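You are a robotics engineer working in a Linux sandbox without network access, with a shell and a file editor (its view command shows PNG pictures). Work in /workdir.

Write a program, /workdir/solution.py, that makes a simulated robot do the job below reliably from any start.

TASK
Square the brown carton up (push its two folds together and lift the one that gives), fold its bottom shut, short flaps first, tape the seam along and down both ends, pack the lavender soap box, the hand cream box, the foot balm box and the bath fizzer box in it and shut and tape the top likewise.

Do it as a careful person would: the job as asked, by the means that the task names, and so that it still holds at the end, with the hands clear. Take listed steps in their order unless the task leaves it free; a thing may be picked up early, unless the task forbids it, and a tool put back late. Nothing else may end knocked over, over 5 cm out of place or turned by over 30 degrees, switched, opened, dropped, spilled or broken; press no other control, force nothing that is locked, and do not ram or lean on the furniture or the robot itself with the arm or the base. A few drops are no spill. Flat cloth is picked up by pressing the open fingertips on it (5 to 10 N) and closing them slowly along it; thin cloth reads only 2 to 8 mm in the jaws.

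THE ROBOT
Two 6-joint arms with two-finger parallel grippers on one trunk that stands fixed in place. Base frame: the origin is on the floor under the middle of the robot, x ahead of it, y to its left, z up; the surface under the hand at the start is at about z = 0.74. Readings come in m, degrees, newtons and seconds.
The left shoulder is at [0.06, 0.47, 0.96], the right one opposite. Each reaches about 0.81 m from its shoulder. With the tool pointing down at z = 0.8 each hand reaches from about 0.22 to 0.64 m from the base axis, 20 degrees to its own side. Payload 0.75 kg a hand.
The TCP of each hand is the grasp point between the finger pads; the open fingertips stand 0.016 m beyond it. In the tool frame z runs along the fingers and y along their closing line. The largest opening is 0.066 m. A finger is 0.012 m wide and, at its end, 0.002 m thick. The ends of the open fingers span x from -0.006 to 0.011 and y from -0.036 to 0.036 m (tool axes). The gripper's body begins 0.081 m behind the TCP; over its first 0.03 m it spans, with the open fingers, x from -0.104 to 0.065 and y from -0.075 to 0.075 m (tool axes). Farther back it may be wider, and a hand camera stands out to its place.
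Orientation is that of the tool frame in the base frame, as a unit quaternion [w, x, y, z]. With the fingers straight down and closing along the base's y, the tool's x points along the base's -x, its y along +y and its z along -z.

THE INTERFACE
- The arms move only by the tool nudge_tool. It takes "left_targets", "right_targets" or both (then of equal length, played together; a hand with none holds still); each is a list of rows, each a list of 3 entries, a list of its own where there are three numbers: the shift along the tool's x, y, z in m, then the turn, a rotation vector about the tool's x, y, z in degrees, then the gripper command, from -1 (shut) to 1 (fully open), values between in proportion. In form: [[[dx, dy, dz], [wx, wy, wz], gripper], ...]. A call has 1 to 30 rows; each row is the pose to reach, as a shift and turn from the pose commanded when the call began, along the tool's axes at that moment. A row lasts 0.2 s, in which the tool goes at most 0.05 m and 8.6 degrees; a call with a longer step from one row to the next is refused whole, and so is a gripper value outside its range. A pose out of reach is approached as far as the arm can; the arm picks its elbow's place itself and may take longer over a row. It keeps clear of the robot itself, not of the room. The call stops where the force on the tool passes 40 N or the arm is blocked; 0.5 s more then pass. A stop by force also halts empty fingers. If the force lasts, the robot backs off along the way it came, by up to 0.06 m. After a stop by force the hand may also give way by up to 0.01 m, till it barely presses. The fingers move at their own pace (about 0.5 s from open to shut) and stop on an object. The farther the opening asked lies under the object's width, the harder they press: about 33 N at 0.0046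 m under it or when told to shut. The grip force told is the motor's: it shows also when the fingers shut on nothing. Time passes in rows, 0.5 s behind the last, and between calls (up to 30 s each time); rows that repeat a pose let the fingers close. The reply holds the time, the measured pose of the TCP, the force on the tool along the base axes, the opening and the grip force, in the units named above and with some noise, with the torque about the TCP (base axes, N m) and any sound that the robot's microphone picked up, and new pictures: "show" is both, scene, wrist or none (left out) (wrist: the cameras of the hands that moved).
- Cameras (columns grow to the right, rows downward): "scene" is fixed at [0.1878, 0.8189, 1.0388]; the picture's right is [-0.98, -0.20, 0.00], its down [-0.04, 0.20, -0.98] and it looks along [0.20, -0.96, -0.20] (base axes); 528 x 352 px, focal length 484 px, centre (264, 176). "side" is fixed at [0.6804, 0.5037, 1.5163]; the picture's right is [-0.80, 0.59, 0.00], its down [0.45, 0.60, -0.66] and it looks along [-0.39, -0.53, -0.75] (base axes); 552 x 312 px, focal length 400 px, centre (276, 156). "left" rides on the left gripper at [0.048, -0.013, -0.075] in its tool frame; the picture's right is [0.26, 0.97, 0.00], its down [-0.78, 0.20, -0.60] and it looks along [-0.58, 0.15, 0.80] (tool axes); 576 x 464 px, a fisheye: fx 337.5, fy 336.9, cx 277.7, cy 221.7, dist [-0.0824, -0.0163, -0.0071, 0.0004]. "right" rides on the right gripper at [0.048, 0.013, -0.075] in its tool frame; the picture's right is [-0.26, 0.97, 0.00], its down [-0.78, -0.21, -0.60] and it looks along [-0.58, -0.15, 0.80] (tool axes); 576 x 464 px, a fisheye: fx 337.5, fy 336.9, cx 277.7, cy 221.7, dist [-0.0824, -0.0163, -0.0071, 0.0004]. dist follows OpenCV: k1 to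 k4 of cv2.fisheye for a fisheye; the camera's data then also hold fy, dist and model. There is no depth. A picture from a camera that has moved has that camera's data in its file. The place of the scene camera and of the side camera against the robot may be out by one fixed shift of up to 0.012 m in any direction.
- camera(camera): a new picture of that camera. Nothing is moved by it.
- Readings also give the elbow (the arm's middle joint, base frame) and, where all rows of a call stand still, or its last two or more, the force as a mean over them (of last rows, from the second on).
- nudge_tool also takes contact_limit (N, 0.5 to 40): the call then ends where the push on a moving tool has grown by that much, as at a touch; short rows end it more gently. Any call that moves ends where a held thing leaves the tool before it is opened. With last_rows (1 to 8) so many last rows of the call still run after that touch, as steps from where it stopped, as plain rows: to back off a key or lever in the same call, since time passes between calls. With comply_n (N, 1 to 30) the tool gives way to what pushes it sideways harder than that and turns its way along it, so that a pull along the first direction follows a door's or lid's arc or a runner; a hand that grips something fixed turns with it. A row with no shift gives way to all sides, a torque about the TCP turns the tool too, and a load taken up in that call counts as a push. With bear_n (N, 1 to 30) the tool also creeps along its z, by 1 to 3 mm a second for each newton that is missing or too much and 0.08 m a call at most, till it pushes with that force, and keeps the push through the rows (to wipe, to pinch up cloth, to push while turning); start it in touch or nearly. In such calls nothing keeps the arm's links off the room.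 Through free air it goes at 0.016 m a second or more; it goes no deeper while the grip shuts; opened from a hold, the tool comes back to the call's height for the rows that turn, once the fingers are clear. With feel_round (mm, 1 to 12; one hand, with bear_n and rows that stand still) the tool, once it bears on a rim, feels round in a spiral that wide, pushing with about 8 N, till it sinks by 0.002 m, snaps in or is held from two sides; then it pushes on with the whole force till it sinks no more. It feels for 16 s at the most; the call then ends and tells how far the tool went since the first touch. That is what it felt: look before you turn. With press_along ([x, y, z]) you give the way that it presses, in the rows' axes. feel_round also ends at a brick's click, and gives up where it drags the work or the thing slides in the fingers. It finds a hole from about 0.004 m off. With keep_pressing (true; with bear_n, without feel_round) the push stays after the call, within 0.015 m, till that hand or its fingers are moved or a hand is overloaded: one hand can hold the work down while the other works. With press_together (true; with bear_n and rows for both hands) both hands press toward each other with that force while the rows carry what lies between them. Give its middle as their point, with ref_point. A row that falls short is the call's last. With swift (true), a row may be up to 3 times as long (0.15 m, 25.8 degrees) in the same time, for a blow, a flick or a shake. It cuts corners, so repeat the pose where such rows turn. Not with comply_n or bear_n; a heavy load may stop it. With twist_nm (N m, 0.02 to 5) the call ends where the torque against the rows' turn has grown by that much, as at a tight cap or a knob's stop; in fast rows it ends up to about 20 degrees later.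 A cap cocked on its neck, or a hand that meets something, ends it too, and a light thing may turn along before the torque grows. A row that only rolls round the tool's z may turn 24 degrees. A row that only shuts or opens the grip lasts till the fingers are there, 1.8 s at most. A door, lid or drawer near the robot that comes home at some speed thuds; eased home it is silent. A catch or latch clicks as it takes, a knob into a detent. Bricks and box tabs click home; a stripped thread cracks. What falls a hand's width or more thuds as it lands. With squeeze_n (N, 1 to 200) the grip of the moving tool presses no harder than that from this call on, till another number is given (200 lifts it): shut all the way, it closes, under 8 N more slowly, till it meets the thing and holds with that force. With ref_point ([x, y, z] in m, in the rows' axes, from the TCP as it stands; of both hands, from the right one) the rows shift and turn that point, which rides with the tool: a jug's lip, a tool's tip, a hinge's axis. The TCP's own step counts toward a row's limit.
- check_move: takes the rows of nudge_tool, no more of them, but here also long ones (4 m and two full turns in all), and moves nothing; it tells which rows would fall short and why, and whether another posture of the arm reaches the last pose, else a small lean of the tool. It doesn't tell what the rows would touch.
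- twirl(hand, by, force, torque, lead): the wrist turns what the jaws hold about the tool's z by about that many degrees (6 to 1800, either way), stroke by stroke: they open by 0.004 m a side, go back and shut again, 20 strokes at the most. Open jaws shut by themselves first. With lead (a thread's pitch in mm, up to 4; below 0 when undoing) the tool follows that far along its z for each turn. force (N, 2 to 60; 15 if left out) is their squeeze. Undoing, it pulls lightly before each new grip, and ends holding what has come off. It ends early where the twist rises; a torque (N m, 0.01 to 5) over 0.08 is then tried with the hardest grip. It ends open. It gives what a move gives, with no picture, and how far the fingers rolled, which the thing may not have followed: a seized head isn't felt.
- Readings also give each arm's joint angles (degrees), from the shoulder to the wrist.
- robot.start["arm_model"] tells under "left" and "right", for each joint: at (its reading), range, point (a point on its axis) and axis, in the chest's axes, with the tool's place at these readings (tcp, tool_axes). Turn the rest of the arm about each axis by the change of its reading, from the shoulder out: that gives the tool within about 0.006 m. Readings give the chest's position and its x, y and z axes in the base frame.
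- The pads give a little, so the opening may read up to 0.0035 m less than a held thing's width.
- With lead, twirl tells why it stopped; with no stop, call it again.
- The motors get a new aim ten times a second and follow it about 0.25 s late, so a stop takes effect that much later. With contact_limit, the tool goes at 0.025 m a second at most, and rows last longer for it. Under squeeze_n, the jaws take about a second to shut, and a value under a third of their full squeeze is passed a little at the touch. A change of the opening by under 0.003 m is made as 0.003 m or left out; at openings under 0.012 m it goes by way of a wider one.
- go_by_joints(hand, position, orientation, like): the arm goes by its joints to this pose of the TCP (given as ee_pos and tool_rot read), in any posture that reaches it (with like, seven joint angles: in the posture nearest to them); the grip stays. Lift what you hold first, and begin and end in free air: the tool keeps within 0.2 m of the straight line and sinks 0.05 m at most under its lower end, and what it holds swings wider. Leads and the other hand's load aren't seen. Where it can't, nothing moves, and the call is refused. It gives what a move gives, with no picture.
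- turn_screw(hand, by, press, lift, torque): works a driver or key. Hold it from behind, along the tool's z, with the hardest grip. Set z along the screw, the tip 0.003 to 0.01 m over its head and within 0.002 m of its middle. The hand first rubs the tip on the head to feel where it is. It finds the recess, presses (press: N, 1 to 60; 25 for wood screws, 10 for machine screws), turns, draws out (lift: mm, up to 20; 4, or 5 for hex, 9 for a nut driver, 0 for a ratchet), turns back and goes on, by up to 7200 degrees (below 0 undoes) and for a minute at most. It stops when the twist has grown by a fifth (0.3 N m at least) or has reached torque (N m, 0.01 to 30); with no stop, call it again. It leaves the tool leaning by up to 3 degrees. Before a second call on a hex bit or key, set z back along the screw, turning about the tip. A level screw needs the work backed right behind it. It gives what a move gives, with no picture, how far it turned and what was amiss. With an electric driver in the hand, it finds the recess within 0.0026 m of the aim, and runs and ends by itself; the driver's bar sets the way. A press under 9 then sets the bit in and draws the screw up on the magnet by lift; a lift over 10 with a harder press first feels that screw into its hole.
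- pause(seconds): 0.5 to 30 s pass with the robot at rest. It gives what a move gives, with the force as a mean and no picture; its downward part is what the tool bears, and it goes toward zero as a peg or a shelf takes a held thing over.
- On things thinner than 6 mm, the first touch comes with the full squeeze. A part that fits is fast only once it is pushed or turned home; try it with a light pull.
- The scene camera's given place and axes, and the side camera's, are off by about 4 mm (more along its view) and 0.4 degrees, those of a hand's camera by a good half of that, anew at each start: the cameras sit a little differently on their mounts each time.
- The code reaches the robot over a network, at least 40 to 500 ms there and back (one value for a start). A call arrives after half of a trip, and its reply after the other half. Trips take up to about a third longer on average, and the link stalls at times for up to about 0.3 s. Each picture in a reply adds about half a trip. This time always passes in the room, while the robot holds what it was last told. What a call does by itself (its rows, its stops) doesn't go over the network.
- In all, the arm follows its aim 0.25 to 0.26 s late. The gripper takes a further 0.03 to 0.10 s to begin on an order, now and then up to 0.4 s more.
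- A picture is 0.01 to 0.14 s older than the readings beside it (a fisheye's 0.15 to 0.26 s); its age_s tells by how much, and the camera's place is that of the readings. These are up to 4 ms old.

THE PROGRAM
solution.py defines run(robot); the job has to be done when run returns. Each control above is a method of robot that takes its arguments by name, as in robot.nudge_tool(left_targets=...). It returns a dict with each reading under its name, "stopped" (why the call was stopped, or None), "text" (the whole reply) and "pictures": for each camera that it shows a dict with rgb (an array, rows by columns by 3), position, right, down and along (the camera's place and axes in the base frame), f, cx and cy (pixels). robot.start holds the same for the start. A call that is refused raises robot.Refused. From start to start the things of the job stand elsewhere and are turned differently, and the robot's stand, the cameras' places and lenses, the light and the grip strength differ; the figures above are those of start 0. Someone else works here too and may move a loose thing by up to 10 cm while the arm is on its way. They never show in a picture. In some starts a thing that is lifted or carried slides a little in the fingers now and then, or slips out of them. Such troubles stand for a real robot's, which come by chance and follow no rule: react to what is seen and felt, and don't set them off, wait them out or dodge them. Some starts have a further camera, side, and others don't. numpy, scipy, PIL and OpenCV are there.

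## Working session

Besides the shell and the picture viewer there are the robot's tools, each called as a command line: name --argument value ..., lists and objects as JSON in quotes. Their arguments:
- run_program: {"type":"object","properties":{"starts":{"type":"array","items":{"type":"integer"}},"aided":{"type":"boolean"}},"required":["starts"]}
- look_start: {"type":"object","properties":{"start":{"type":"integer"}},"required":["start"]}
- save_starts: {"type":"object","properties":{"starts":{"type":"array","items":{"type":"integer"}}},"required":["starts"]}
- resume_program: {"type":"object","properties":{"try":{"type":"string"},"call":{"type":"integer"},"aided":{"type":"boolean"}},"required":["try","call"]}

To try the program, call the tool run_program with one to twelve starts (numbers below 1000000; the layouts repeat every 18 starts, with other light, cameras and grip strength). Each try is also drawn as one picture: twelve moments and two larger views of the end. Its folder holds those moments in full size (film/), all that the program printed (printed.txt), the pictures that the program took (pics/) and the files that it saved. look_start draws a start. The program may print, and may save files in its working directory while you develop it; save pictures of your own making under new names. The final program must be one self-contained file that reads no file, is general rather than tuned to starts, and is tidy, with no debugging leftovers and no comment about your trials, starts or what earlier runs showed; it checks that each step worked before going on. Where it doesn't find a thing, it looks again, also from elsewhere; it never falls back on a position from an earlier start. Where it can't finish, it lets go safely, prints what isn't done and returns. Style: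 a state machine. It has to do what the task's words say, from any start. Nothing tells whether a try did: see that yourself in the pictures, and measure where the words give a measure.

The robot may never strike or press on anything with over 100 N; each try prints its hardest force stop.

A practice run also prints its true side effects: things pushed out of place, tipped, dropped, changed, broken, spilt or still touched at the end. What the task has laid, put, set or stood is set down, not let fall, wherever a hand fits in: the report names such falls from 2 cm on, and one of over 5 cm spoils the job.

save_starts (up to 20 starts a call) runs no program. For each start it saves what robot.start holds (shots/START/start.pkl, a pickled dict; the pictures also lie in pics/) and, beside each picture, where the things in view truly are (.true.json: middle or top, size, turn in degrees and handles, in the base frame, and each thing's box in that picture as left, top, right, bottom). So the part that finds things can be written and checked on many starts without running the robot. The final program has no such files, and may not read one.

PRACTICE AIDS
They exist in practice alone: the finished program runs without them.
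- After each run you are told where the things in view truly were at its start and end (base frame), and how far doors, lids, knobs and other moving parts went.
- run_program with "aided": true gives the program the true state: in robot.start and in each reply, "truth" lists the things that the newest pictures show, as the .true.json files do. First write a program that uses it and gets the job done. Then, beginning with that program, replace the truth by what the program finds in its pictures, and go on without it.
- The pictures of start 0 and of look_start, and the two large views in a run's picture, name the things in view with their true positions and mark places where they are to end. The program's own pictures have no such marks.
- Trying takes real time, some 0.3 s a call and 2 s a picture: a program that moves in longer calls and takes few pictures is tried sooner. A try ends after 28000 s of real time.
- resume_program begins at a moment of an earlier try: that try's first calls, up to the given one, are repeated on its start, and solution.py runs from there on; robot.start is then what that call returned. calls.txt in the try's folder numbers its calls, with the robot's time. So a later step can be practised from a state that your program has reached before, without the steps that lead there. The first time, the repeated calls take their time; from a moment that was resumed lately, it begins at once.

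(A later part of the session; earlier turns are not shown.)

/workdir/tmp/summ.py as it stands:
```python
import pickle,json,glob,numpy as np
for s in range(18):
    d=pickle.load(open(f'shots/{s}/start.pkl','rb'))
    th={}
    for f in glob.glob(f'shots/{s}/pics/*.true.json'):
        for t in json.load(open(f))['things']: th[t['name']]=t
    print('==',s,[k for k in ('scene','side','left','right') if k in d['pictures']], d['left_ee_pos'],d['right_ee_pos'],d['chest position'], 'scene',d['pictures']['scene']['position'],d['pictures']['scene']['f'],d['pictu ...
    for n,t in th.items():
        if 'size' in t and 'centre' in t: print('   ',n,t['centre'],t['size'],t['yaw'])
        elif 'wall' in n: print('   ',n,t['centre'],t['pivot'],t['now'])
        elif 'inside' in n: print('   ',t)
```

run_program --starts '[2]' --aided true

```text
start 2: the program ran to its end; ended at 18 s after 10 calls; force stops 0; side effects: none; picture: runs/002_start2/film.png
truly, at the start (base frame, m): brown carton middle [0.293, -0.215, 0.742], turned -79.0 degrees; lavender soap box middle [0.372, 0.223, 0.759], turned -113.0 degrees; brown carton inside top [0.249, -0.224, 0.813], turned -79.0 degrees; hand cream box middle [0.448, 0.184, 0.761], turned -113.0 degrees; foot balm box middle [0.314, 0.097, 0.758], turned -113.0 degrees; bath fizzer box middle [0.389, 0.057, 0.769], turned -113.0 degrees; grey gift tray middle [0.382, 0.145, 0.746], turned -113.0 degrees; brown carton back top flap middle [0.404, -0.336, 0.751], turned to 0.0 degrees (shut 90.0, open 0.0); brown carton right top flap middle [0.406, -0.366, 0.744], turned to -0.0 degrees (shut 90.0, open 0.0); brown carton back wall middle [0.32, -0.353, 0.751], turned to 178.0 degrees (shut 90.0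, open 0.0); brown carton right wall middle [0.326, -0.382, 0.744], turned to 2.0 degrees (shut 90.0, open 0.0); carton leaflet middle [0.677, -0.307, 0.873], turned -89.0 degrees; tape gun middle [0.38, -0.595, 0.769], turned 16.0 degrees; brown carton left top flap middle [0.368, -0.17, 0.748], turned to 0.0 degrees (shut 90.0, open 0.0); brown carton right bottom flap middle [0.245, -0.398, 0.744], turned to -0.0 degrees (shut 90.0, open 0.0); brown carton back bottom flap middle [0.235, -0.369, 0.751], turned to 0.0 degrees (shut 90.0, open 0.0)
truly, at the end (base frame, m): brown carton middle [0.293, -0.215, 0.742], turned -79.0 degrees; lavender soap box middle [0.372, 0.223, 0.759], turned -113.0 degrees; brown carton inside top [0.249, -0.224, 0.813], turned -79.0 degrees; hand cream box middle [0.448, 0.184, 0.761], turned -113.0 degrees; foot balm box middle [0.314, 0.097, 0.758], turned -113.0 degrees; bath fizzer box middle [0.389, 0.057, 0.769], turned -113.0 degrees; carton leaflet middle [0.677, -0.307, 0.873], turned -89.0 degrees; grey gift tray middle [0.382, 0.145, 0.746], turned -113.0 degrees; brown carton front top flap middle [0.377, -0.199, 0.742], turned to 0.0 degrees (shut 90.0, open 0.0); brown carton left top flap middle [0.368, -0.17, 0.748], turned to 0.0 degrees (shut 90.0, open 0.0); brown carton back top flap middle [0.404, -0.336, 0.751], turned to 0.0 degrees (shut 90.0, open 0.0); brown carton right top flap middle [0.406, -0.366, 0.744], turned to -0.0 degrees (shut 90.0, open 0.0); brown carton left wall middle [0.287, -0.186, 0.748], turned to 2.0 degrees (shut 90.0, open 0.0); brown carton back wall middle [0.32, -0.353, 0.751], turned to 178.0 degrees (shut 90.0, open 0.0); brown carton right wall middle [0.326, -0.382, 0.744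], turned to 2.0 degrees (shut 90.0, open 0.0); brown carton left bottom flap middle [0.206, -0.202, 0.748], turned to 0.0 degrees (shut 90.0, open 0.0)
truly, parts that move: brown carton back top flap turns from 90 (shut) to 0 (open) degrees: 0 at the start, 0 to 0 on the way, 0 at the end; brown carton right top flap turns from 90 (shut) to 0 (open) degrees: -0 at the start, -0 to -0 on the way, -0 at the end; brown carton back wall turns from 90 (shut) to 0 (open) degrees: 178 at the start, 178 to 178 on the way, 178 at the end; brown carton right wall turns from 90 (shut) to 0 (open) degrees: 2 at the start, 2 to 2 on the way, 2 at the end; brown carton left top flap turns from 90 (shut) to 0 (open) degrees: 0 at the start, 0 to 0 on the way, 0 at the end; brown carton right bottom flap turns from 90 (shut) to 0 (open) degrees: -0 at the start, -0 to -0 on the way, -0 at the end; brown carton back bottom flap turns from 90 (shut) to 0 (open) degrees: 0 at the start, 0 to 0 on the way, 0 at the end; brown carton left wall turns from 90 (shut) to 0 (open) degrees: 2 at the start, 2 to 2 on the way, 2 at the end
 'brown carton front top flap', 'centre': [0.377, -0.199, 0.742], 'handles': [[0.404, -0.193, 0.742]], 'moves': 'turns', 'axis': [0.19, -0.98, 0.0], 'pivot': [0.342, -0.206, 0.742], 'now': 0.0, 'shut_open': [90.0, 0.0]}, {'name': 'brown carton left top flap', 'centre': [0.368, -0.17, 0.748], 'handles': [[0.394, -0.165, 0.748]], 'moves': 'turns', 'axis': [-0.19, 0.98, -0.03], 'pivot': [0.333, -0.177, 0.748], 'now': 0.0, 'shut_open': [90.0, 0.0]}, {'name': 'brown carton back top flap', 'centre': [0.404, -0.336, 0.751], 'handles': [[0.431, -0.331, 0.751]], 'moves': 'turns', 'axis': [-0.19, 0.98, 0.0], 'pivot': [0.369, -0.343, 0.751], 'now': 0.0, 'shut_open': [90.0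, 0.0]}, {'name': 'brown carton right top flap', 'centre': [0.406, -0.366, 0.744], 'handles': [[0.433, -0.361, 0.744]], 'moves': 'turns', 'axis': [0.19, -0.98, 0.03], 'pivot': [0.371, -0.373, 0.744], 'now': -0.0, 'shut_open': [90.0, 0.0]}, {'name': 'brown carton left wall', 'centre': [0.287, -0.186, 0.748], 'moves': 'turns', 'axis': [-0.98, -0.19, 0.0], 'pivot': [0.3, -0.255, 0.749], 'now': 2.0, 'shut_open': [90.0, 0.0]}, {'name': 'brown carton back wall', 'centre': [0.32, -0.353, 0.751], 'moves': 'turns', 'axis': [-0.98, -0.19, 0.0], 'pivot': [0.339, -0.451, 0.749], 'now': 178.0, 'shut_open': [90.0, 0.0]}, {'name': 'brown carton right wall', 'centre': [0.326, -0.382, 0.744], 'moves': 'turns', 'axis': [-0.98, -0.19, 0.0], 'pivot': [0.312, -0.313, 0.743], 'now': 2.0, 'shut_open': [90.0, 0.0]}, {'name': 'brown carton left bottom flap', 'centre': [0.206, -0.202, 0.748], 'handles': [[0.183, -0.229, 0.749]], 'moves': 'turns', 'axis': [0.19, -0.98, 0.03], 'pivot': [0.241, -0.195, 0.748], 'now': 0.0, 'shut_open': [90.0, 0.0]}], 'pictures': {}}
time: 18.2
left_ee_pos: [0.3432, 0.0788, 0.9789]
left_tool_rot: [-0.005, 0.002, 1.0, 0.007]
left_ft_force: [0.8, -1.0, 0.0]
left_mean force: [0.54, -0.61, 0.24]
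left_ft_torque: [0.02, 0.0, -0.01]
left_width: 0.066
left_gripper_force: 0.0
left_joint angles: [54.1, 26.5, 0.0, 67.9, 0.1, 86.5, 53.8]
left_elbow: [0.1701, 0.318, 1.202]
right_ee_pos: [0.547, -0.1996, 0.9607]
right_tool_rot: [0.256, -0.001, 0.967, -0.001]
right_ft_force: [-5.1, -3.2, -2.1]
right_mean force: [-5.02, -3.8, -0.81]
right_ft_torque: [0.12, -0.05, 0.03]
right_width: 0.066
right_gripper_force: 0.0
right_joint angles: [34.9, 25.3, 0.0, 78.6, -20.9, 53.1, 44.0]
right_elbow: [0.2091, -0.366, 1.2061]
chest position: [0.0001, -0.0, 0.9601]
chest axes: [[1.0, 0.0, 0.0], [0.0, 1.0, 0.0], [0.0, 0.0, 1.0]]
```

```bash
cd /workdir; ls -R runs/002_start2 | head -80; cut -c1-400 runs/002_start2/printed.txt | grep -v '^left_\|^chest' | head -120; cat runs/002_start2/calls.txt | cut -c1-200
```

```text
runs/002_start2:
calls.txt
film
film.png
pics
printed.txt
solution.py

runs/002_start2/film:
00_0s.png
01_0s.png
02_2s.png
03_2s.png
04_2s.png
05_8s.png
06_8s.png
07_15s.png
08_15s.png
09_15s.png
10_18s.png
11_18s.png

runs/002_start2/pics:
000_left.json
000_left.png
000_right.json
000_right.png
000_scene.json
000_scene.png
000_side.json
000_side.png
001_right.json
001_right.png
001_scene.json
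001_scene.png
002_right.json
002_right.png
003_right.json
003_right.png
005_right.json
005_right.png
007_right.json
007_right.png
009_right.json
009_right.png
010_right.json
010_right.png
/workdir/runs/002_start2 ['.link', 'solution.py', 'printed.txt', 'pics'] True 3.13.15 (main, Aug  5 2026, 12:25:43) [GCC 15.3.0]
dict_keys(['stopped', 'text', 'time', 'left_ee_pos', 'left_tool_rot', 'left_ft_force', 'left_ft_torque', 'left_width', 'left_gripper_force', 'left_joint angles', 'left_elbow', 'right_ee_pos', 'right_tool_rot', 'right_ft_force', 'right_ft_torque', 'right_width', 'right_gripper_force', 'right_joint angles', 'right_elbow', 'chest position', 'chest axes', 'truth', 'pictures', 'arm_model'])
[{'name': 'brown carton', 'centre': [0.293, -0.215, 0.742], 'size': [0.2, 0.101, 0.004], 'yaw': -79.0, 'tilt': 0, 'foot_top_z': [0.74, 0.743]}, {'name': 'lavender soap box', 'centre': [0.372, 0.223, 0.759], 'size': [0.082, 0.054, 0.03], 'yaw': -113.0, 'tilt': 0, 'foot_top_z': [0.744, 0.774]}, {'name': 'brown carton inside', 'top': [0.249, -0.224, 0.813], 'size': [0.188, 0.128], 'yaw': -79.0}, {'na
GO right [ 0.35  -0.595  0.95 ]
time: 2.4
right_ee_pos: [0.3512, -0.5924, 0.9498]
right_tool_rot: [-0.002, 0.002, 1.0, 0.005]
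right_ft_force: [3.7, -1.1, 1.1]
right_mean force: [3.57, -1.51, 0.43]
right_ft_torque: [0.1, 0.1, -0.04]
right_width: 0.066
right_gripper_force: 0.0
right_joint angles: [-23.1, -3.8, 0.0, 116.1, 0.5, 68.1, -23.2]
right_elbow: [0.0971, -0.4859, 1.2631]
right joints allow a turn about the tool's z of: [190.0, -150.0]
dict_keys(['stopped', 'text', 'time', 'left_ee_pos', 'left_tool_rot', 'left_ft_force', 'left_mean force', 'left_ft_torque', 'left_width', 'left_gripper_force', 'left_joint angles', 'left_elbow', 'right_ee_pos', 'right_tool_rot', 'right_ft_force', 'right_mean force', 'right_ft_torque', 'right_width', 'right_gripper_force', 'right_joint angles', 'right_elbow', "right joints allow a turn about the to
{'name': 'lavender soap box', 'centre': [0.372, 0.223, 0.759], 'size': [0.082, 0.054, 0.03], 'yaw': -113.0, 'tilt': 0, 'foot_top_z': [0.744, 0.774]}
{'name': 'hand cream box', 'centre': [0.448, 0.184, 0.761], 'size': [0.115, 0.036, 0.034], 'yaw': -113.0, 'tilt': 0, 'foot_top_z': [0.744, 0.778]}
{'name': 'foot balm box', 'centre': [0.314, 0.097, 0.758], 'size': [0.072, 0.044, 0.028], 'yaw': -113.0, 'tilt': 0, 'foot_top_z': [0.744, 0.772]}
{'name': 'bath fizzer box', 'centre': [0.389, 0.057, 0.769], 'size': [0.052, 0.052, 0.05], 'yaw': -113.0, 'tilt': 0, 'foot_top_z': [0.744, 0.794]}
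{'name': 'tape gun', 'centre': [0.38, -0.595, 0.769], 'size': [0.307, 0.125, 0.058], 'yaw': 16.0, 'tilt': 0, 'foot_top_z': [0.74, 0.798], 'handles': [[0.295, -0.638, 0.769]]}
{'name': 'grey gift tray', 'centre': [0.382, 0.145, 0.746], 'size': [0.29, 0.19, 0.012], 'yaw': -113.0, 'tilt': 0, 'foot_top_z': [0.74, 0.752]}
GO right [ 0.44  -0.595  0.86 ]
time: 4.2
right_ee_pos: [0.4381, -0.5925, 0.8616]
right_tool_rot: [-0.001, 0.0, 1.0, 0.004]
right_ft_force: [-2.9, 0.1, 1.4]
right_mean force: [-3.57, 1.06, 0.37]
right_ft_torque: [0.0, 0.12, 0.02]
right_width: 0.066
right_gripper_force: 0.1
right_joint angles: [-18.2, 17.9, 0.0, 105.8, 0.5, 56.7, -18.5]
right_elbow: [0.2012, -0.5162, 1.2269]
right joints allow a turn about the tool's z of: [190.0, -150.0]
GO right [ 0.46  -0.495  0.8  ]
time: 7.6
right_ee_pos: [0.4594, -0.4941, 0.8012]
right_tool_rot: [0.122, 0.696, 0.697, -0.121]
right_ft_force: [-3.9, -0.8, 1.4]
right_mean force: [-4.78, -0.29, 1.03]
right_ft_torque: [0.1, -0.1, 0.0]
right_width: 0.066
right_gripper_force: 0.0
right_joint angles: [6.2, 26.8, 0.0, 108.0, -25.9, 50.3, 113.7]
right_elbow: [0.2473, -0.4499, 1.2011]
right joints allow a turn about the tool's z of: [60.0, -290.0]
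GO right [ 0.38  -0.475  0.8  ]
time: 9.2
right_ee_pos: [0.3815, -0.475, 0.7964]
right_tool_rot: [0.121, 0.696, 0.696, -0.126]
right_ft_force: [4.8, 1.8, -3.1]
right_mean force: [4.45, 0.78, -2.69]
right_ft_torque: [-0.04, 0.04, -0.03]
right_width: 0.066
right_gripper_force: 0.0
right_joint angles: [11.2, 18.5, 0.0, 125.2, -28.6, 44.5, 123.1]
right_elbow: [0.2092, -0.441, 1.2261]
right joints allow a turn about the tool's z of: [50.0, -290.0]
GO right [ 0.38  -0.475  0.95 ]
time: 12.6
right_ee_pos: [0.3788, -0.4734, 0.945]
right_tool_rot: [-0.007, -0.001, 1.0, -0.001]
right_ft_force: [0.4, 0.4, -3.5]
right_mean force: [0.39, 0.05, -3.06]
right_ft_torque: [-0.03, -0.1, 0.02]
right_width: 0.066
right_gripper_force: 0.2
right_joint angles: [-0.5, -2.6, 0.0, 115.8, -0.1, 67.7, -0.6]
right_elbow: [0.1061, -0.4699, 1.2621]
right joints allow a turn about the tool's z of: [170.0, -170.0]
GO right [ 0.55 -0.33  0.93]
time: 14.7
right_ee_pos: [0.5466, -0.3302, 0.9303]
right_tool_rot: [0.255, 0.0, 0.967, -0.002]
right_ft_force: [-5.3, -2.0, 0.9]
right_mean force: [-4.24, -1.74, -0.11]
right_ft_torque: [-0.02, 0.13, -0.05]
right_width: 0.066
right_gripper_force: 0.1
right_joint angles: [19.9, 16.3, 0.0, 98.8, -16.0, 38.1, 30.1]
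right_elbow: [0.1931, -0.422, 1.231]
right joints allow a turn about the tool's z of: [140.0, -200.0]
GO right [ 0.55 -0.2   0.96]
time: 16.5
right_ee_pos: [0.5467, -0.1996, 0.9605]
right_tool_rot: [0.256, -0.001, 0.967, -0.001]
right_ft_force: [-4.3, -4.1, -1.6]
right_mean force: [-4.82, -3.37, -0.67]
right_ft_torque: [0.12, -0.05, 0.04]
right_width: 0.066
right_gripper_force: 0.0
right_joint angles: [34.9, 25.3, 0.0, 78.6, -20.9, 53.1, 43.9]
right_elbow: [0.2091, -0.366, 1.2061]
right joints allow a turn about the tool's z of: [130.0, -220.0]
taken
dict_keys(['stopped', 'text', 'taken', 'truth', 'pictures'])
{'stopped': None, 'text': 'right hand would fall short: row 1 (row 1: joint 2 at its end (1 is at the shoulder); short by 0.243 m and 0.0 degrees; no clear posture reaches the last pose from here)', 'right hand would fall short': 'row 1 (row 1: joint 2 at its end (1 is at the shoulder); short by 0.243 m and 0.0 degrees; no clear posture reaches the last pose from here)', 'truth': [{'name': 'brown 
time: 18.2
right_ee_pos: [0.547, -0.1996, 0.9607]
right_tool_rot: [0.256, -0.001, 0.967, -0.001]
right_ft_force: [-5.1, -3.2, -2.1]
right_mean force: [-5.02, -3.8, -0.81]
right_ft_torque: [0.12, -0.05, 0.03]
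right_width: 0.066
right_gripper_force: 0.0
right_joint angles: [34.9, 25.3, 0.0, 78.6, -20.9, 53.1, 44.0]
right_elbow: [0.2091, -0.366, 1.2061]
1 2.4 s nudge_tool
2 4.2 s nudge_tool
3 7.6 s nudge_tool
4 9.2 s nudge_tool
5 12.6 s nudge_tool
6 14.7 s nudge_tool
7 16.5 s nudge_tool
8 16.6 s camera
9 16.7 s check_move
10 18.2 s pause
```

```bash
cd /workdir; cat > tmp/mont.py <<'E'
import sys
from PIL import Image, ImageDraw
# usage: mont.py out cols scale files...
out,cols,sc=sys.argv[1],int(sys.argv[2]),float(sys.argv[3]); fs=sys.argv[4:]
ims=[Image.open(f).convert('RGB') for f in fs]
w=int(max(i.width for i in ims)*sc);h=int(max(i.height for i in ims)*sc)
m=Image.new('RGB',(w*cols,h*((len(ims)+cols-1)//cols)))
for k,(i,f) in enumerate(zip(ims,fs)):
    i=i.resize((int(i.width*sc),int(i.height*sc)),Image.LANCZOS)
    d=ImageDraw.Draw(i); d.rectangle([0,0,110,12],fill='black'); d.text((2,0),f.split('/')[-1][:-4],fill='yellow')
    m.paste(i,(w*(k%cols),h*(k//cols)))
m.save(out)
E
cd runs/002_start2/pics; python3 /workdir/tmp/mont.py /workdir/tmp/a.png 2 1.5 001_right.png 002_right.png 003_right.png 005_right.png;  python3 /workdir/tmp/mont.py /workdir/tmp/b.png 2 1.5 007_right.png 009_right.png; ls -la ../.link; ls -la --time-style=full-iso . | head -30
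```

```text
total 4588
drwxr-xr-x 2 agent agent   4096 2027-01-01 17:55:18.498613519 +0000 .
drwxr-xr-x 4 agent agent   4096 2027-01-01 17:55:24.483622820 +0000 ..
-rw-r--r-- 1 agent agent    273 1970-01-01 00:00:00.000000000 +0000 000_left.json
-rw-r--r-- 1 agent agent 372738 1970-01-01 00:00:00.000000000 +0000 000_left.png
-rw-r--r-- 1 agent agent    277 1970-01-01 00:00:00.000000000 +0000 000_right.json
-rw-r--r-- 1 agent agent 423197 1970-01-01 00:00:00.000000000 +0000 000_right.png
-rw-r--r-- 1 agent agent    197 1970-01-01 00:00:00.000000000 +0000 000_scene.json
-rw-r--r-- 1 agent agent 305466 1970-01-01 00:00:00.000000000 +0000 000_scene.png
-rw-r--r-- 1 agent agent    192 1970-01-01 00:00:00.000000000 +0000 000_side.json
-rw-r--r-- 1 agent agent 301048 1970-01-01 00:00:00.000000000 +0000 000_side.png
-rw-r--r-- 1 agent agent    277 1970-01-01 00:00:00.000000000 +0000 001_right.json
-rw-r--r-- 1 agent agent 419917 1970-01-01 00:00:00.000000000 +0000 001_right.png
-rw-r--r-- 1 agent agent    197 1970-01-01 00:00:00.000000000 +0000 001_scene.json
-rw-r--r-- 1 agent agent 303913 1970-01-01 00:00:00.000000000 +0000 001_scene.png
-rw-r--r-- 1 agent agent    276 1970-01-01 00:00:00.000000000 +0000 002_right.json
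-rw-r--r-- 1 agent agent 410869 1970-01-01 00:00:00.000000000 +0000 002_right.png
-rw-r--r-- 1 agent agent    280 1970-01-01 00:00:00.000000000 +0000 003_right.json
-rw-r--r-- 1 agent agent 409304 1970-01-01 00:00:00.000000000 +0000 003_right.png
-rw-r--r-- 1 agent agent    277 1970-01-01 00:00:00.000000000 +0000 005_right.json
-rw-r--r-- 1 agent agent 408112 1970-01-01 00:00:00.000000000 +0000 005_right.png
-rw-r--r-- 1 agent agent    276 1970-01-01 00:00:00.000000000 +0000 007_right.json
-rw-r--r-- 1 agent agent 420491 1970-01-01 00:00:00.000000000 +0000 007_right.png
-rw-r--r-- 1 agent agent    277 1970-01-01 00:00:00.000000000 +0000 009_right.json
-rw-r--r-- 1 agent agent 421588 1970-01-01 00:00:00.000000000 +0000 009_right.png
-rw-r--r-- 1 agent agent    277 1970-01-01 00:00:00.000000000 +0000 010_right.json
-rw-r--r-- 1 agent agent 420244 1970-01-01 00:00:00.000000000 +0000 010_right.pngls: cannot access '../.link': No such file or directory
```

View /workdir/tmp/a.png

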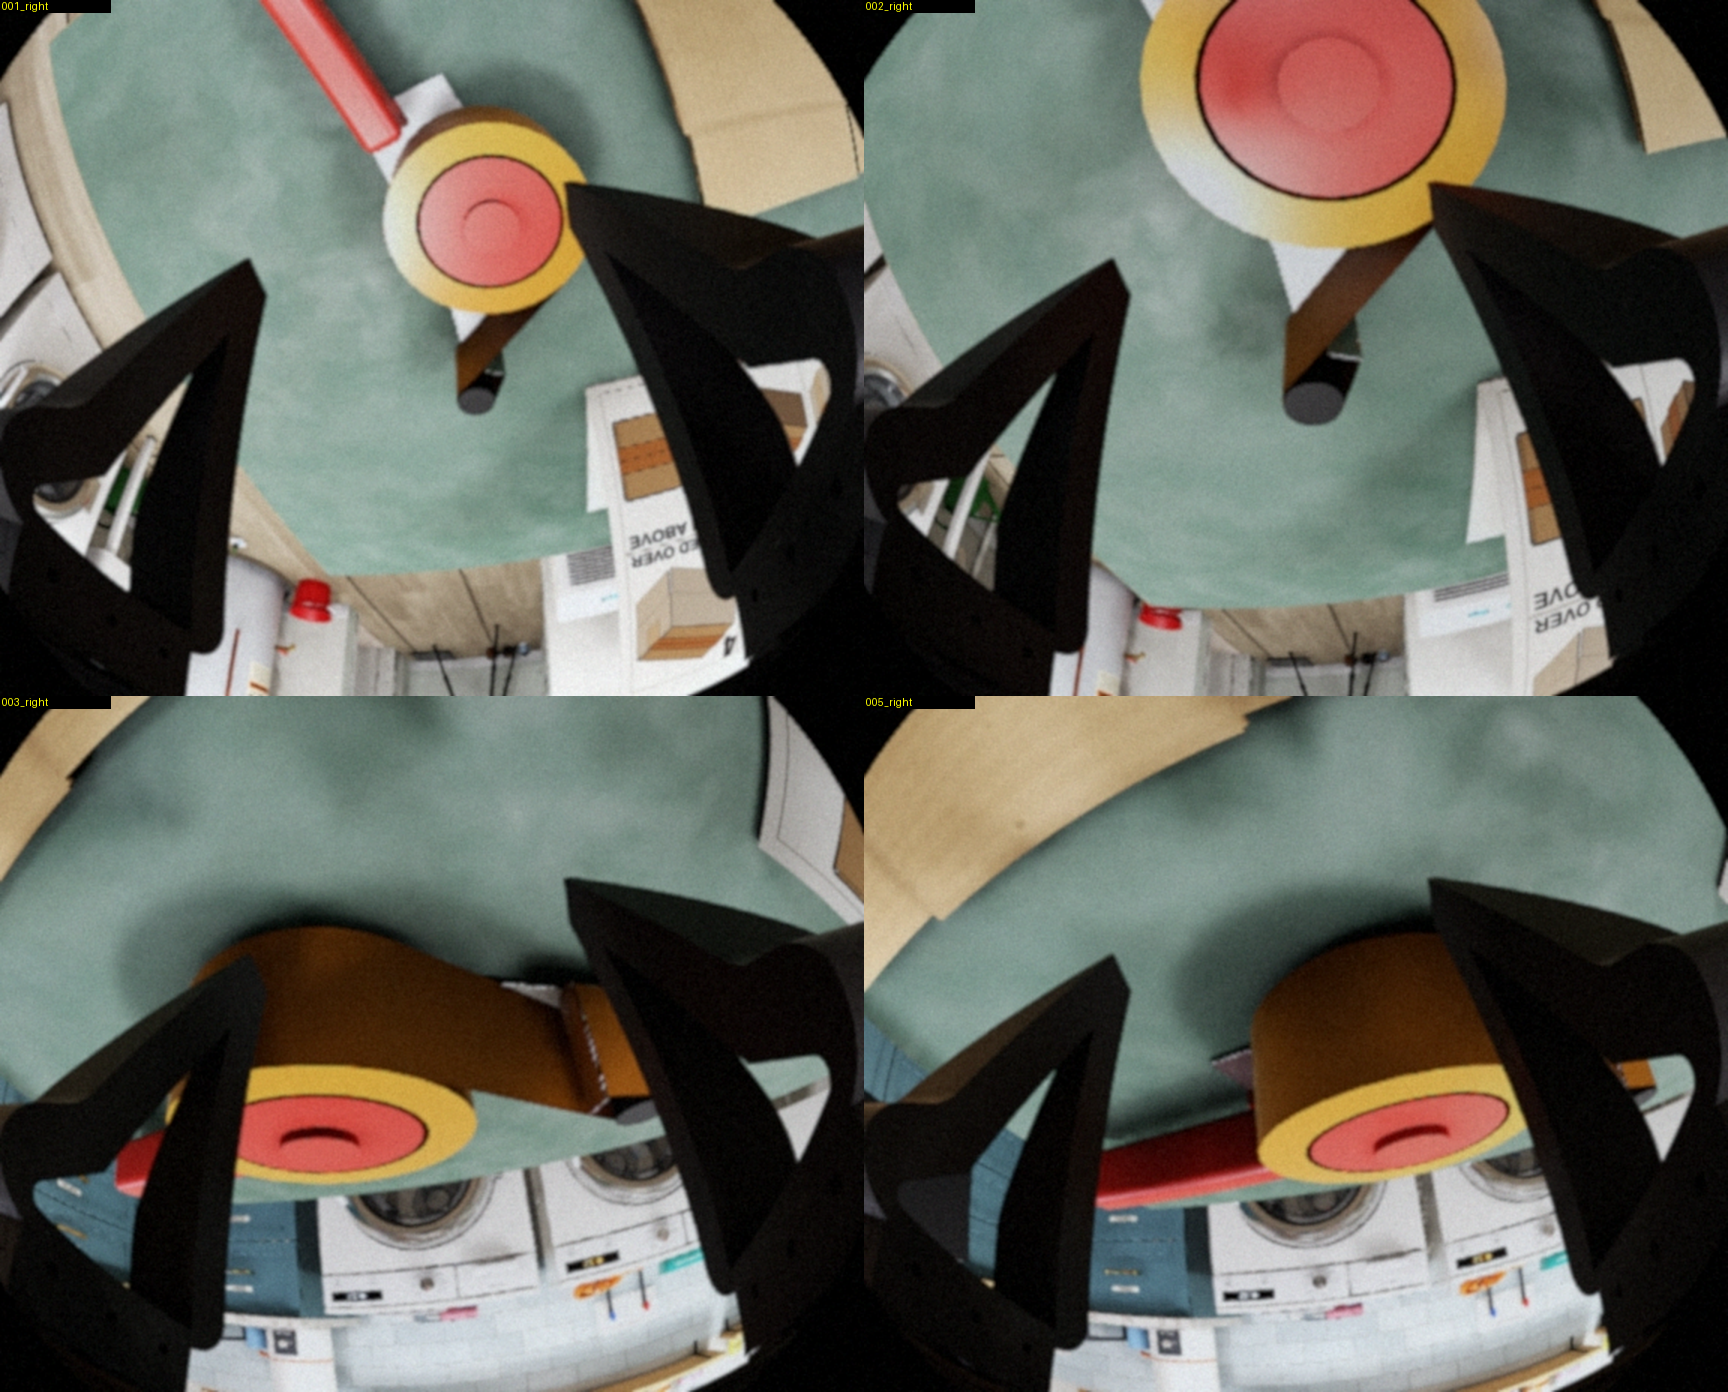

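View /workdir/tmp/b.png

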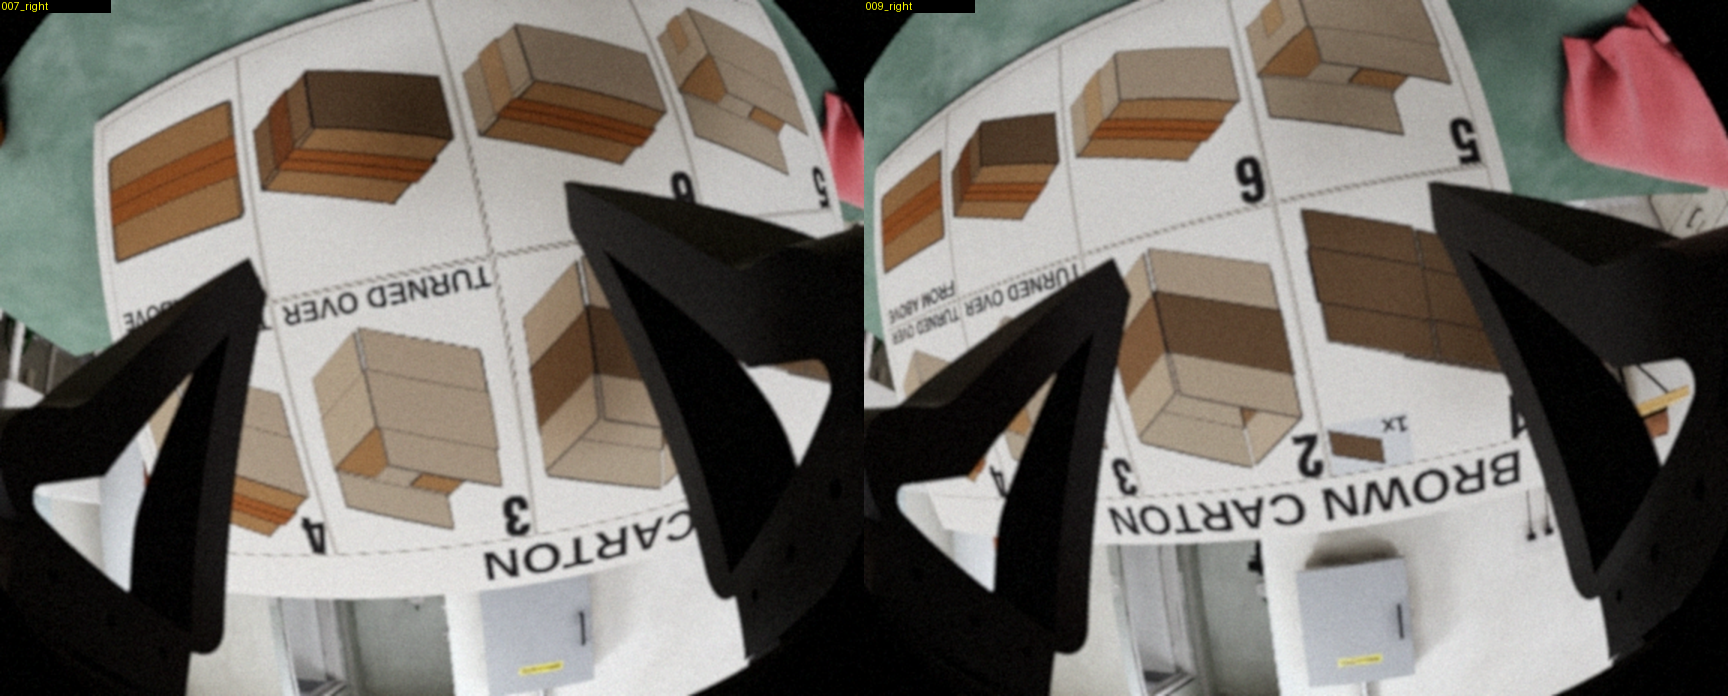

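View /workdir/runs/002_start2/film.png

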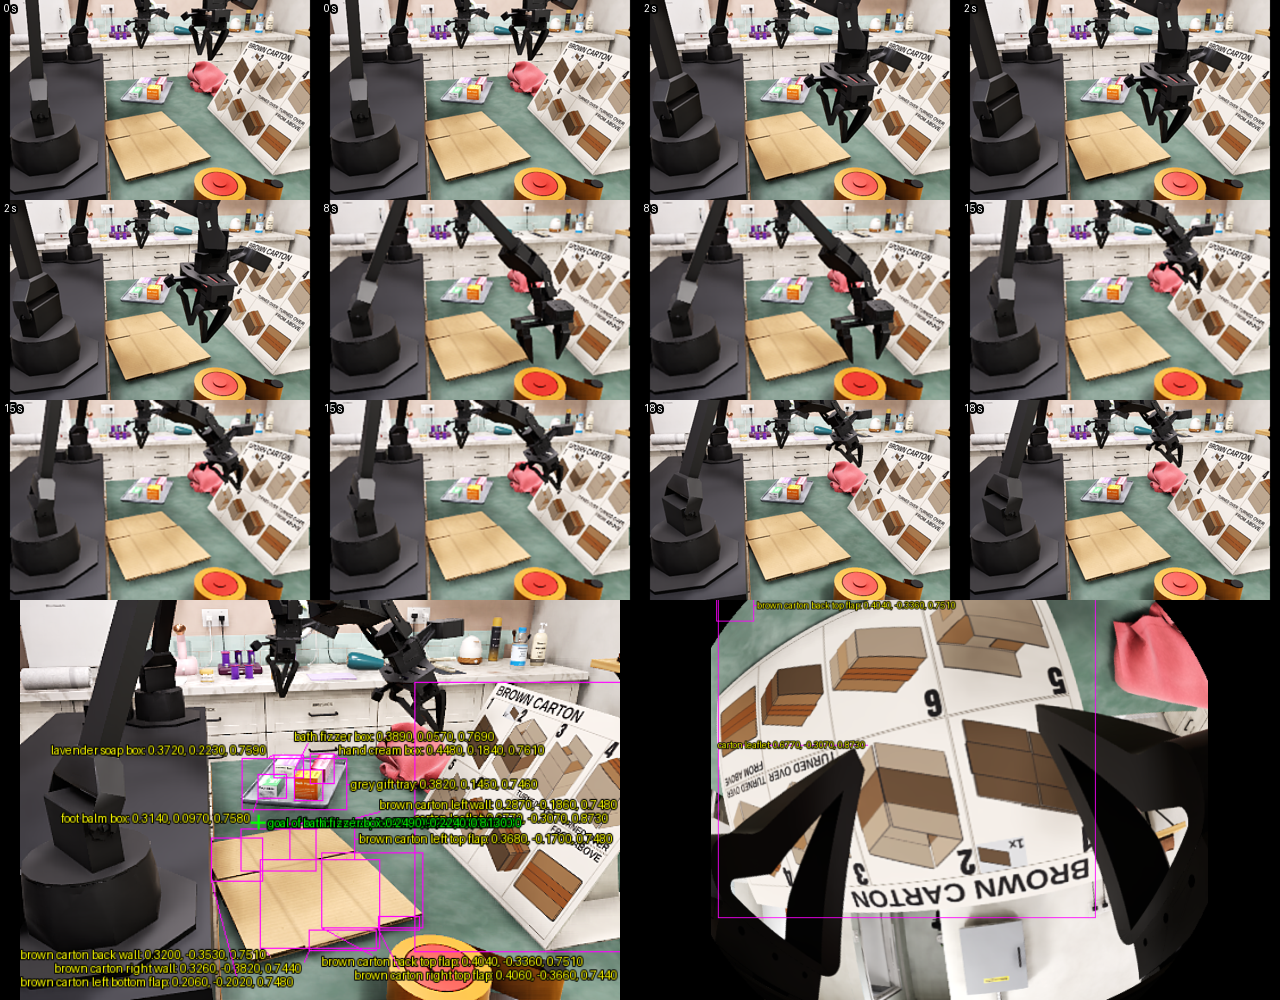

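```bash
cd /workdir; mkdir -p dev; cat > dev/vis.py <<'E'
import numpy as np, cv2, json
from PIL import Image
def load(path):
    c=json.load(open(path[:-4]+'.json'))
    c={k:(np.array(v) if isinstance(v,list) else v) for k,v in c.items()}
    c['rgb']=np.array(Image.open(path).convert('RGB')); return c
def camR(c): return np.array([c['right'],c['down'],c['along']]).T
def project(c,P,R=None,t=None):
    R=camR(c) if R is None else R; t=c['position'] if t is None else t
    q=(np.asarray(P,float)-t)@R
    if c.get('model')=='fisheye':
        r=np.hypot(q[...,0],q[...,1])+1e-12; th=np.arctan2(r,q[...,2]); k=c['dist']; t2=np.minimum(th,1.25)**2
        d=th*(1+t2*(k[0]+t2*(k[1]+t2*(k[2]+t2*k[3]))))
        return np.stack([c['cx']+c['f']*d*q[...,0]/r,c['cy']+c['fy']*d*q[...,1]/r],-1)
    z=np.maximum(q[...,2],1e-3)
    return np.stack([c['cx']+c['f']*q[...,0]/z,c['cy']+c['f']*q[...,1]/z],-1)
def rays(c,uv,R=None):
    R=camR(c) if R is None else R
    uv=np.asarray(uv,float); x=(uv[...,0]-c['cx'])/c['f']; y=(uv[...,1]-c['cy'])/c.get('fy',c['f'])
    if c.get('model')=='fisheye':
        d=np.hypot(x,y)+1e-12; k=c['dist']; th=d.copy()
        for _ in range(12):
            t2=np.minimum(th,1.25)**2; th=d/(1+t2*(k[0]+t2*(k[1]+t2*(k[2]+t2*k[3]))))
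        v=np.stack([np.sin(th)*x/d,np.sin(th)*y/d,np.cos(th)],-1)
    else:
        v=np.stack([x,y,np.ones_like(x)],-1); v/=np.linalg.norm(v,axis=-1,keepdims=True)
    return v@R.T
def onplane(c,uv,z,R=None,t=None):
    t=c['position'] if t is None else t
    v=rays(c,uv,R); return t+v*((z-t[2])/v[...,2])[...,None]
def ortho(c,centre,yaw,z,w,h,res=0.001,R=None,t=None):
    u,v=np.meshgrid((np.arange(int(w/res))+.5)*res-w/2,-((np.arange(int(h/res))+.5)*res-h/2))
    a=np.radians(yaw)
    P=np.stack([centre[0]+u*np.cos(a)-v*np.sin(a),centre[1]+u*np.sin(a)+v*np.cos(a),np.full_like(u,z)],-1)
    m=project(c,P,R,t).astype(np.float32)
    return cv2.remap(c['rgb'],m[...,0],m[...,1],cv2.INTER_CUBIC)
E
python3 - <<'E'
import sys; sys.path.insert(0,'/workdir/dev')
from vis import *
out=[]
for f,z in [('001_right',0.796),('000_right',0.796),('001_right',0.742)]:
    c=load(f'/workdir/runs/002_start2/pics/{f}.png')
    o=ortho(c,(0.38,-0.595),16,z,0.4,0.16,0.0004)
    for k in range(-20,21):
        cv2.line(o,(500+k*25,0),(500+k*25,8 if k%5 else 20),(0,0,255),1)
    for k in range(-8,9):
        cv2.line(o,(0,200+k*25),(8 if k%5 else 20,200+k*25),(0,0,255),1)
    cv2.rectangle(o,(500-384,200-156),(500+384,200+156),(255,255,0),1)
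    out.append(o)
Image.fromarray(np.vstack(out)).save('/workdir/tmp/a.png')
E
```

```text
(no output)
```

View /workdir/tmp/a.png

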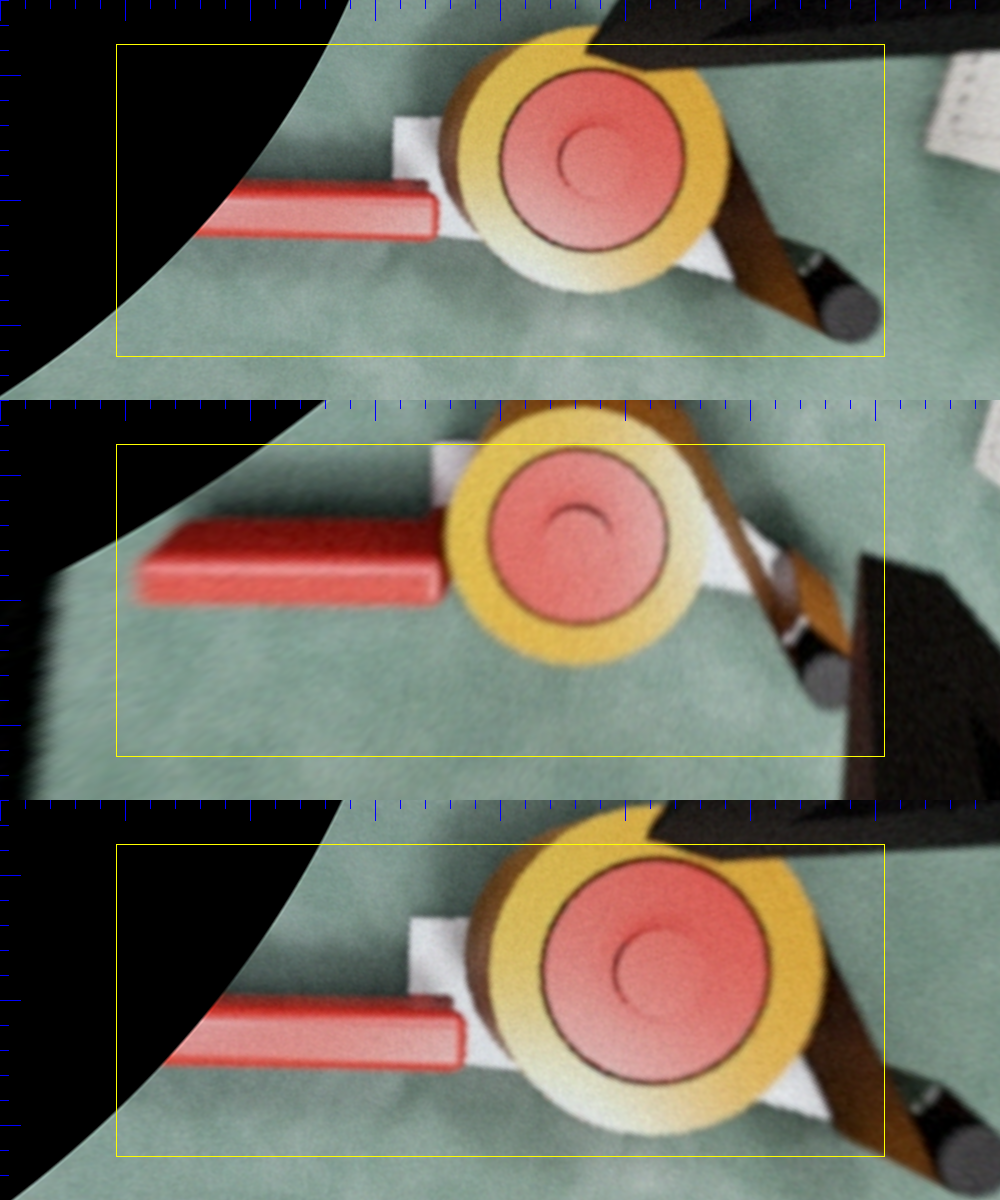

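```bash
cd /workdir; cat > dev/kin.py <<'E'
import numpy as np
from scipy.spatial.transform import Rotation as Rot
def Rx(a): c,s=np.cos(np.radians(a)),np.sin(np.radians(a)); return np.array([[1,0,0],[0,c,-s],[0,s,c]])
def Ry(a): c,s=np.cos(np.radians(a)),np.sin(np.radians(a)); return np.array([[c,0,s],[0,1,0],[-s,0,c]])
def Rz(a): c,s=np.cos(np.radians(a)),np.sin(np.radians(a)); return np.array([[c,-s,0],[s,c,0],[0,0,1]])
def Rq(q): return Rot.from_quat([q[1],q[2],q[3],q[0]]).as_matrix()
def V(*a): return np.array(a,float)
DOWN=np.diag([-1.,1,-1])
SH={'left':V(.06,.47,.96),'right':V(.06,-.47,.96)}
LIM=np.array([[-175,175],[-104,70],[2,178],[-175,175],[-105,126],[-175,175.]])
UP=np.hypot(.06,.3); UA=np.degrees(np.arctan2(.06,.3))
def tool(heading,tilt=0,roll=0):
    """tool leaning so that it points toward heading by tilt from straight down; roll about own z"""
    return Rz(heading)@Ry(-tilt)@DOWN@Rz(roll)
def fk(h,q,all=False):
    """q: six joint angles in the right arm's convention"""
    R1=Rz(q[0]); e=SH[h]+R1@Ry(q[1])@V(.06,0,.3); R3=R1@Ry(q[1]+q[2])
    w=e+R3@V(0,0,.3); R=R3@Rz(q[3])@Ry(q[4])@Rz(q[5])
    p=w+R[:,2]*.2
    return (p,R,e,w) if all else (p,R)
def ik(h,p,R,near=None):
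    w=p-R[:,2]*.2-SH[h]; r=np.hypot(w[0],w[1]); d=np.hypot(r,w[2])
    if d>UP+.3-1e-4 or d<.03: return None
    q1=np.degrees(np.arctan2(w[1],w[0]))
    a=np.degrees(np.arccos((UP**2+d*d-.09)/(2*UP*d))); b=np.degrees(np.arccos((UP**2+.09-d*d)/(2*UP*.3)))
    q2=np.degrees(np.arctan2(r,w[2]))-a-UA; q3=180-b+UA
    M=(Rz(q1)@Ry(q2+q3)).T@R
    q5=np.degrees(np.arccos(np.clip(M[2,2],-1,1))); q4=np.degrees(np.arctan2(M[1,2],M[0,2])); q6=np.degrees(np.arctan2(M[2,1],-M[2,0]))
    wrap=lambda x:(x+180)%360-180
    s=[V(q1,q2,q3,q4,q5,q6),V(q1,q2,q3,wrap(q4+180),-q5,wrap(q6+180))]
    if near is None: return s[0]
    for x in s:
        for i in (3,5): x[i]=near[i]+wrap(x[i]-near[i])
    return min(s,key=lambda x:np.abs(x-near).sum())
def margin(q): return -99 if q is None else float(min((q-LIM[:,0]).min(),(LIM[:,1]-q).min()))
E
python3 - <<'E'
import sys; sys.path.insert(0,'/workdir/dev')
from kin import *
np.set_printoptions(precision=3,suppress=True)
print(ik('right',V(0.547, -0.1996, 0.9607),Rq([0.256, -0.001, 0.967, -0.001])),[34.9, 25.3, 0.0, 78.6, -20.9, 53.1, 44.0])
print(ik('right',V(0.3815, -0.475, 0.7964),Rq([0.121, 0.696, 0.696, -0.126])),[11.2, 18.5, 0.0, 125.2, -28.6, 44.5, 123.1])
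print(ik('left',V(0.3432, 0.0788, 0.9789),Rq([-0.005, 0.002, 1.0, 0.007])),[54.1, 26.5, 0.0, 67.9, 0.1, 86.5, 53.8])
E
```

```text
[ 34.898  25.145  78.658 -20.826  53.084  43.966] [34.9, 25.3, 0.0, 78.6, -20.9, 53.1, 44.0]
[ 11.179  18.349 125.317 -28.641  44.536 123.225] [11.2, 18.5, 0.0, 125.2, -28.6, 44.5, 123.1]
[-54.102  26.434  67.973   0.008  86.578 -53.873] [54.1, 26.5, 0.0, 67.9, 0.1, 86.5, 53.8]
```

```bash
cd /workdir; mkdir -p snaps; cat > dev/rig.py <<'E'
import numpy as np, pickle, os, glob
from kin import *
np.set_printoptions(precision=4,suppress=True,linewidth=160)
HANDS=('left','right')
def slerp(R0,R1,t): return R0@Rot.from_rotvec(Rot.from_matrix(R0.T@R1).as_rotvec()*t).as_matrix()
def ang(R0,R1): return np.degrees(Rot.from_matrix(R0.T@R1).magnitude())
def G(w): return float(np.clip(w/.033-1,-1,1))
class Rig:
    def __init__(s,robot):
        s.robot=robot; s.r=robot.start; s.n=0; s.mem={}; s.truth={}
        s.cmd={h:s.pose(h) for h in HANDS}; s.g={h:1.0 for h in HANDS}; s.label=None
        s.take(robot.start)
        if s.r.get('time',0)>0:
            d=pickle.load(open(s.key(),'rb')); s.cmd,s.g,s.n,s.mem,s.label=d
            print('resumed',s.label,s.n)
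    def key(s): return '/workdir/snaps/%.1f_%s.pkl'%(s.r['time'],'_'.join('%.3f'%x for x in s.r['right_ee_pos']+s.r['left_ee_pos']))
    def snap(s,label):
        s.take(s.call('pause',seconds=.5))
        pickle.dump((s.cmd,s.g,s.n,s.mem,label),open(s.key(),'wb')); print('SNAP',label,'call',s.n,'t',s.r['time'])
    def call(s,name,**kw):
        s.n+=1; return getattr(s.robot,name)(**kw)
    def take(s,r):
        if 'time' in r: s.r={**s.r,**r}
        if r.get('pictures'): s.truth.update({t['name']:t for t in r.get('truth',[])}); s.fresh={t['name'] for t in r.get('truth',[])}
        return r
    def pose(s,h): return np.array(s.r[h+'_ee_pos']),Rq(s.r[h+'_tool_rot'])
    def cam(s,c): return s.take(s.call('camera',camera=c))['pictures'][c]
    def rows(s,tr,**kw):
        n=len(next(iter(tr.values()))); i=0
        while i<n:
            j=min(n,i+30)
            for h in tr:
                for k in range(i,j):
                    if ang(s.cmd[h][1],tr[h][k][1])>165: j=k; break
            a={}
            for h in tr:
                p0,R0=s.cmd[h]
                a[h+'_targets']=[[(R0.T@(p-p0)).tolist(),Rot.from_matrix(R0.T@R).as_rotvec(degrees=True).tolist(),g] for p,R,g in tr[h][i:j]]
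            r=s.take(s.call('nudge_tool',**a,**kw))
            for h in tr: s.cmd[h]=tr[h][j-1][:2]; s.g[h]=tr[h][j-1][2]
            extra=[l for l in r['text'].split('\n') if not l.startswith(('time','left_','right_','chest','left joints allow','right joints allow'))]
            if extra: print('   !',s.n,extra)
            if r['stopped']:
                for h in tr: s.cmd[h]=s.pose(h)
                return r
            i=j
        return r
    def move(s,left=None,right=None,v=.15,w=40,hold=0,**kw):
        """waypoints: (p,R[,g]) or a list of them"""
        wp={h:(x if isinstance(x,list) else [x]) for h,x in (('left',left),('right',right)) if x is not None}
        m=max(len(x) for x in wp.values()); cur={h:(*s.cmd[h],s.g[h]) for h in wp}; tr={h:[] for h in wp}
        for k in range(m):
            nx={}
            for h in wp:
                x=wp[h][min(k,len(wp[h])-1)]
                nx[h]=(cur[h][0] if x[0] is None else np.array(x[0],float),cur[h][1] if x[1] is None else x[1],x[2] if len(x)>2 else cur[h][2])
            n=int(max(1,*[np.ceil(max(np.linalg.norm(nx[h][0]-cur[h][0])/(min(v,.245)*.2),ang(cur[h][1],nx[h][1])/(min(w,42)*.2))-1e-6) for h in wp]))
            for h in wp:
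                for i in range(1,n+1): tr[h].append((cur[h][0]+(nx[h][0]-cur[h][0])*i/n,slerp(cur[h][1],nx[h][1],i/n),nx[h][2]))
            cur=nx
        for h in wp: tr[h]+=[tr[h][-1]]*hold
        return s.rows(tr,**kw)
    def grip(s,h,g,hold=4,**kw): return s.move(**{h:(None,None,g)},hold=hold,**kw)
    def st(s,tag=''):
        print('#%d t=%.1f %s'%(s.n,s.r['time'],tag),*['%s e%s %.1f° F%s w%.1f'%(h[0],np.round((s.pose(h)[0]-s.cmd[h][0])*1e3,1),ang(s.pose(h)[1],s.cmd[h][1]),np.round(s.r[h+'_ft_force'],1),s.r[h+'_width']*1e3) for h in HANDS])
    def carton(s,cams=('side',)):
        fr=set()
        for c in cams: s.cam(c); fr|=s.fresh
        t=s.truth; c=t.get('brown carton',{})
        print('   carton#%d'%s.n,'' if 'brown carton' in fr else 'STALE',c.get('centre'),c.get('yaw'),c.get('tilt'),{''.join(w[0] for w in n.split()[2:]):t[n]['now'] for n in sorted(fr) if 'now' in t[n]})
E
cat > dev/e1.py <<'E'
from rig import *
def frame(t):
    i=t['brown carton inside']; y=i['yaw']; R=Rz(y)
    O=V(*i['top'][:2],.74)+R@V(0,.045,0)
    return O,R,y
def run(robot):
    s=Rig(robot); O,C,y=frame(s.truth); print(O,y,s.truth.get('brown carton'))
    W=lambda x,yy,z:O+C@V(x,yy,z)
    RL=tool(y,35); RR=tool(y+180,30)
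    tip=V(-.006,0,.016)
    L=lambda x,z:(W(x,0,z)-RL@tip,RL); Rr=lambda x,z:(W(x,0,z)-RR@tip,RR)
    print(ik('left',*L(-.12,0)),ik('right',*Rr(.26,0)))
    s.move(left=L(-.12,.15),right=Rr(.26,.15))
    s.move(left=L(-.12,.02),right=Rr(.26,.02),hold=2); s.st('above')
    zs={}
    for h,f,x in (('left',L,-.12),('right',Rr,.26)):
        s.move(**{h:f(x,-.02)},v=.02,contact_limit=4); s.st('touch '+h)
        p,R=s.pose(h); zs[h]=(p+R@tip)[2]-.74; print(zs)
    s.move(left=L(-.10,zs['left']+.001),right=Rr(.24,zs['right']+.001),v=.03,show='wrist'); s.st('at folds')
    s.carton(('scene',))
    s.move(left=L(-.092,zs['left']+.001),right=Rr(.232,zs['right']+.001),v=.03); s.st('pushed')
    s.carton(('scene',))
    for th in (10,20,35,50,70,90):
        a=np.radians(th)
        s.move(right=Rr(.1+.14*np.cos(a)-.008,zs['right']+.14*np.sin(a)*(1 if th<40 else .9)),v=.04); s.st('th %d'%th)
        s.carton(('scene',))
    s.snap('up')
    s.move(right=Rr(.2,.15),v=.04); s.st(); s.carton(('scene',))
    s.move(left=L(-.14,.02),v=.04); s.st(); s.carton(('scene',))
    s.take(s.call('pause',seconds=10)); s.carton(('scene',))
E
cat > tmp/use.sh <<'E'
#!/bin/bash
printf "import sys\nsys.dont_write_bytecode=True\nsys.path.insert(0,'/workdir/dev')\nfrom $1 import run\n" > /workdir/solution.py
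E
chmod +x tmp/use.sh; tmp/use.sh e1
```

```text
(no output)
```

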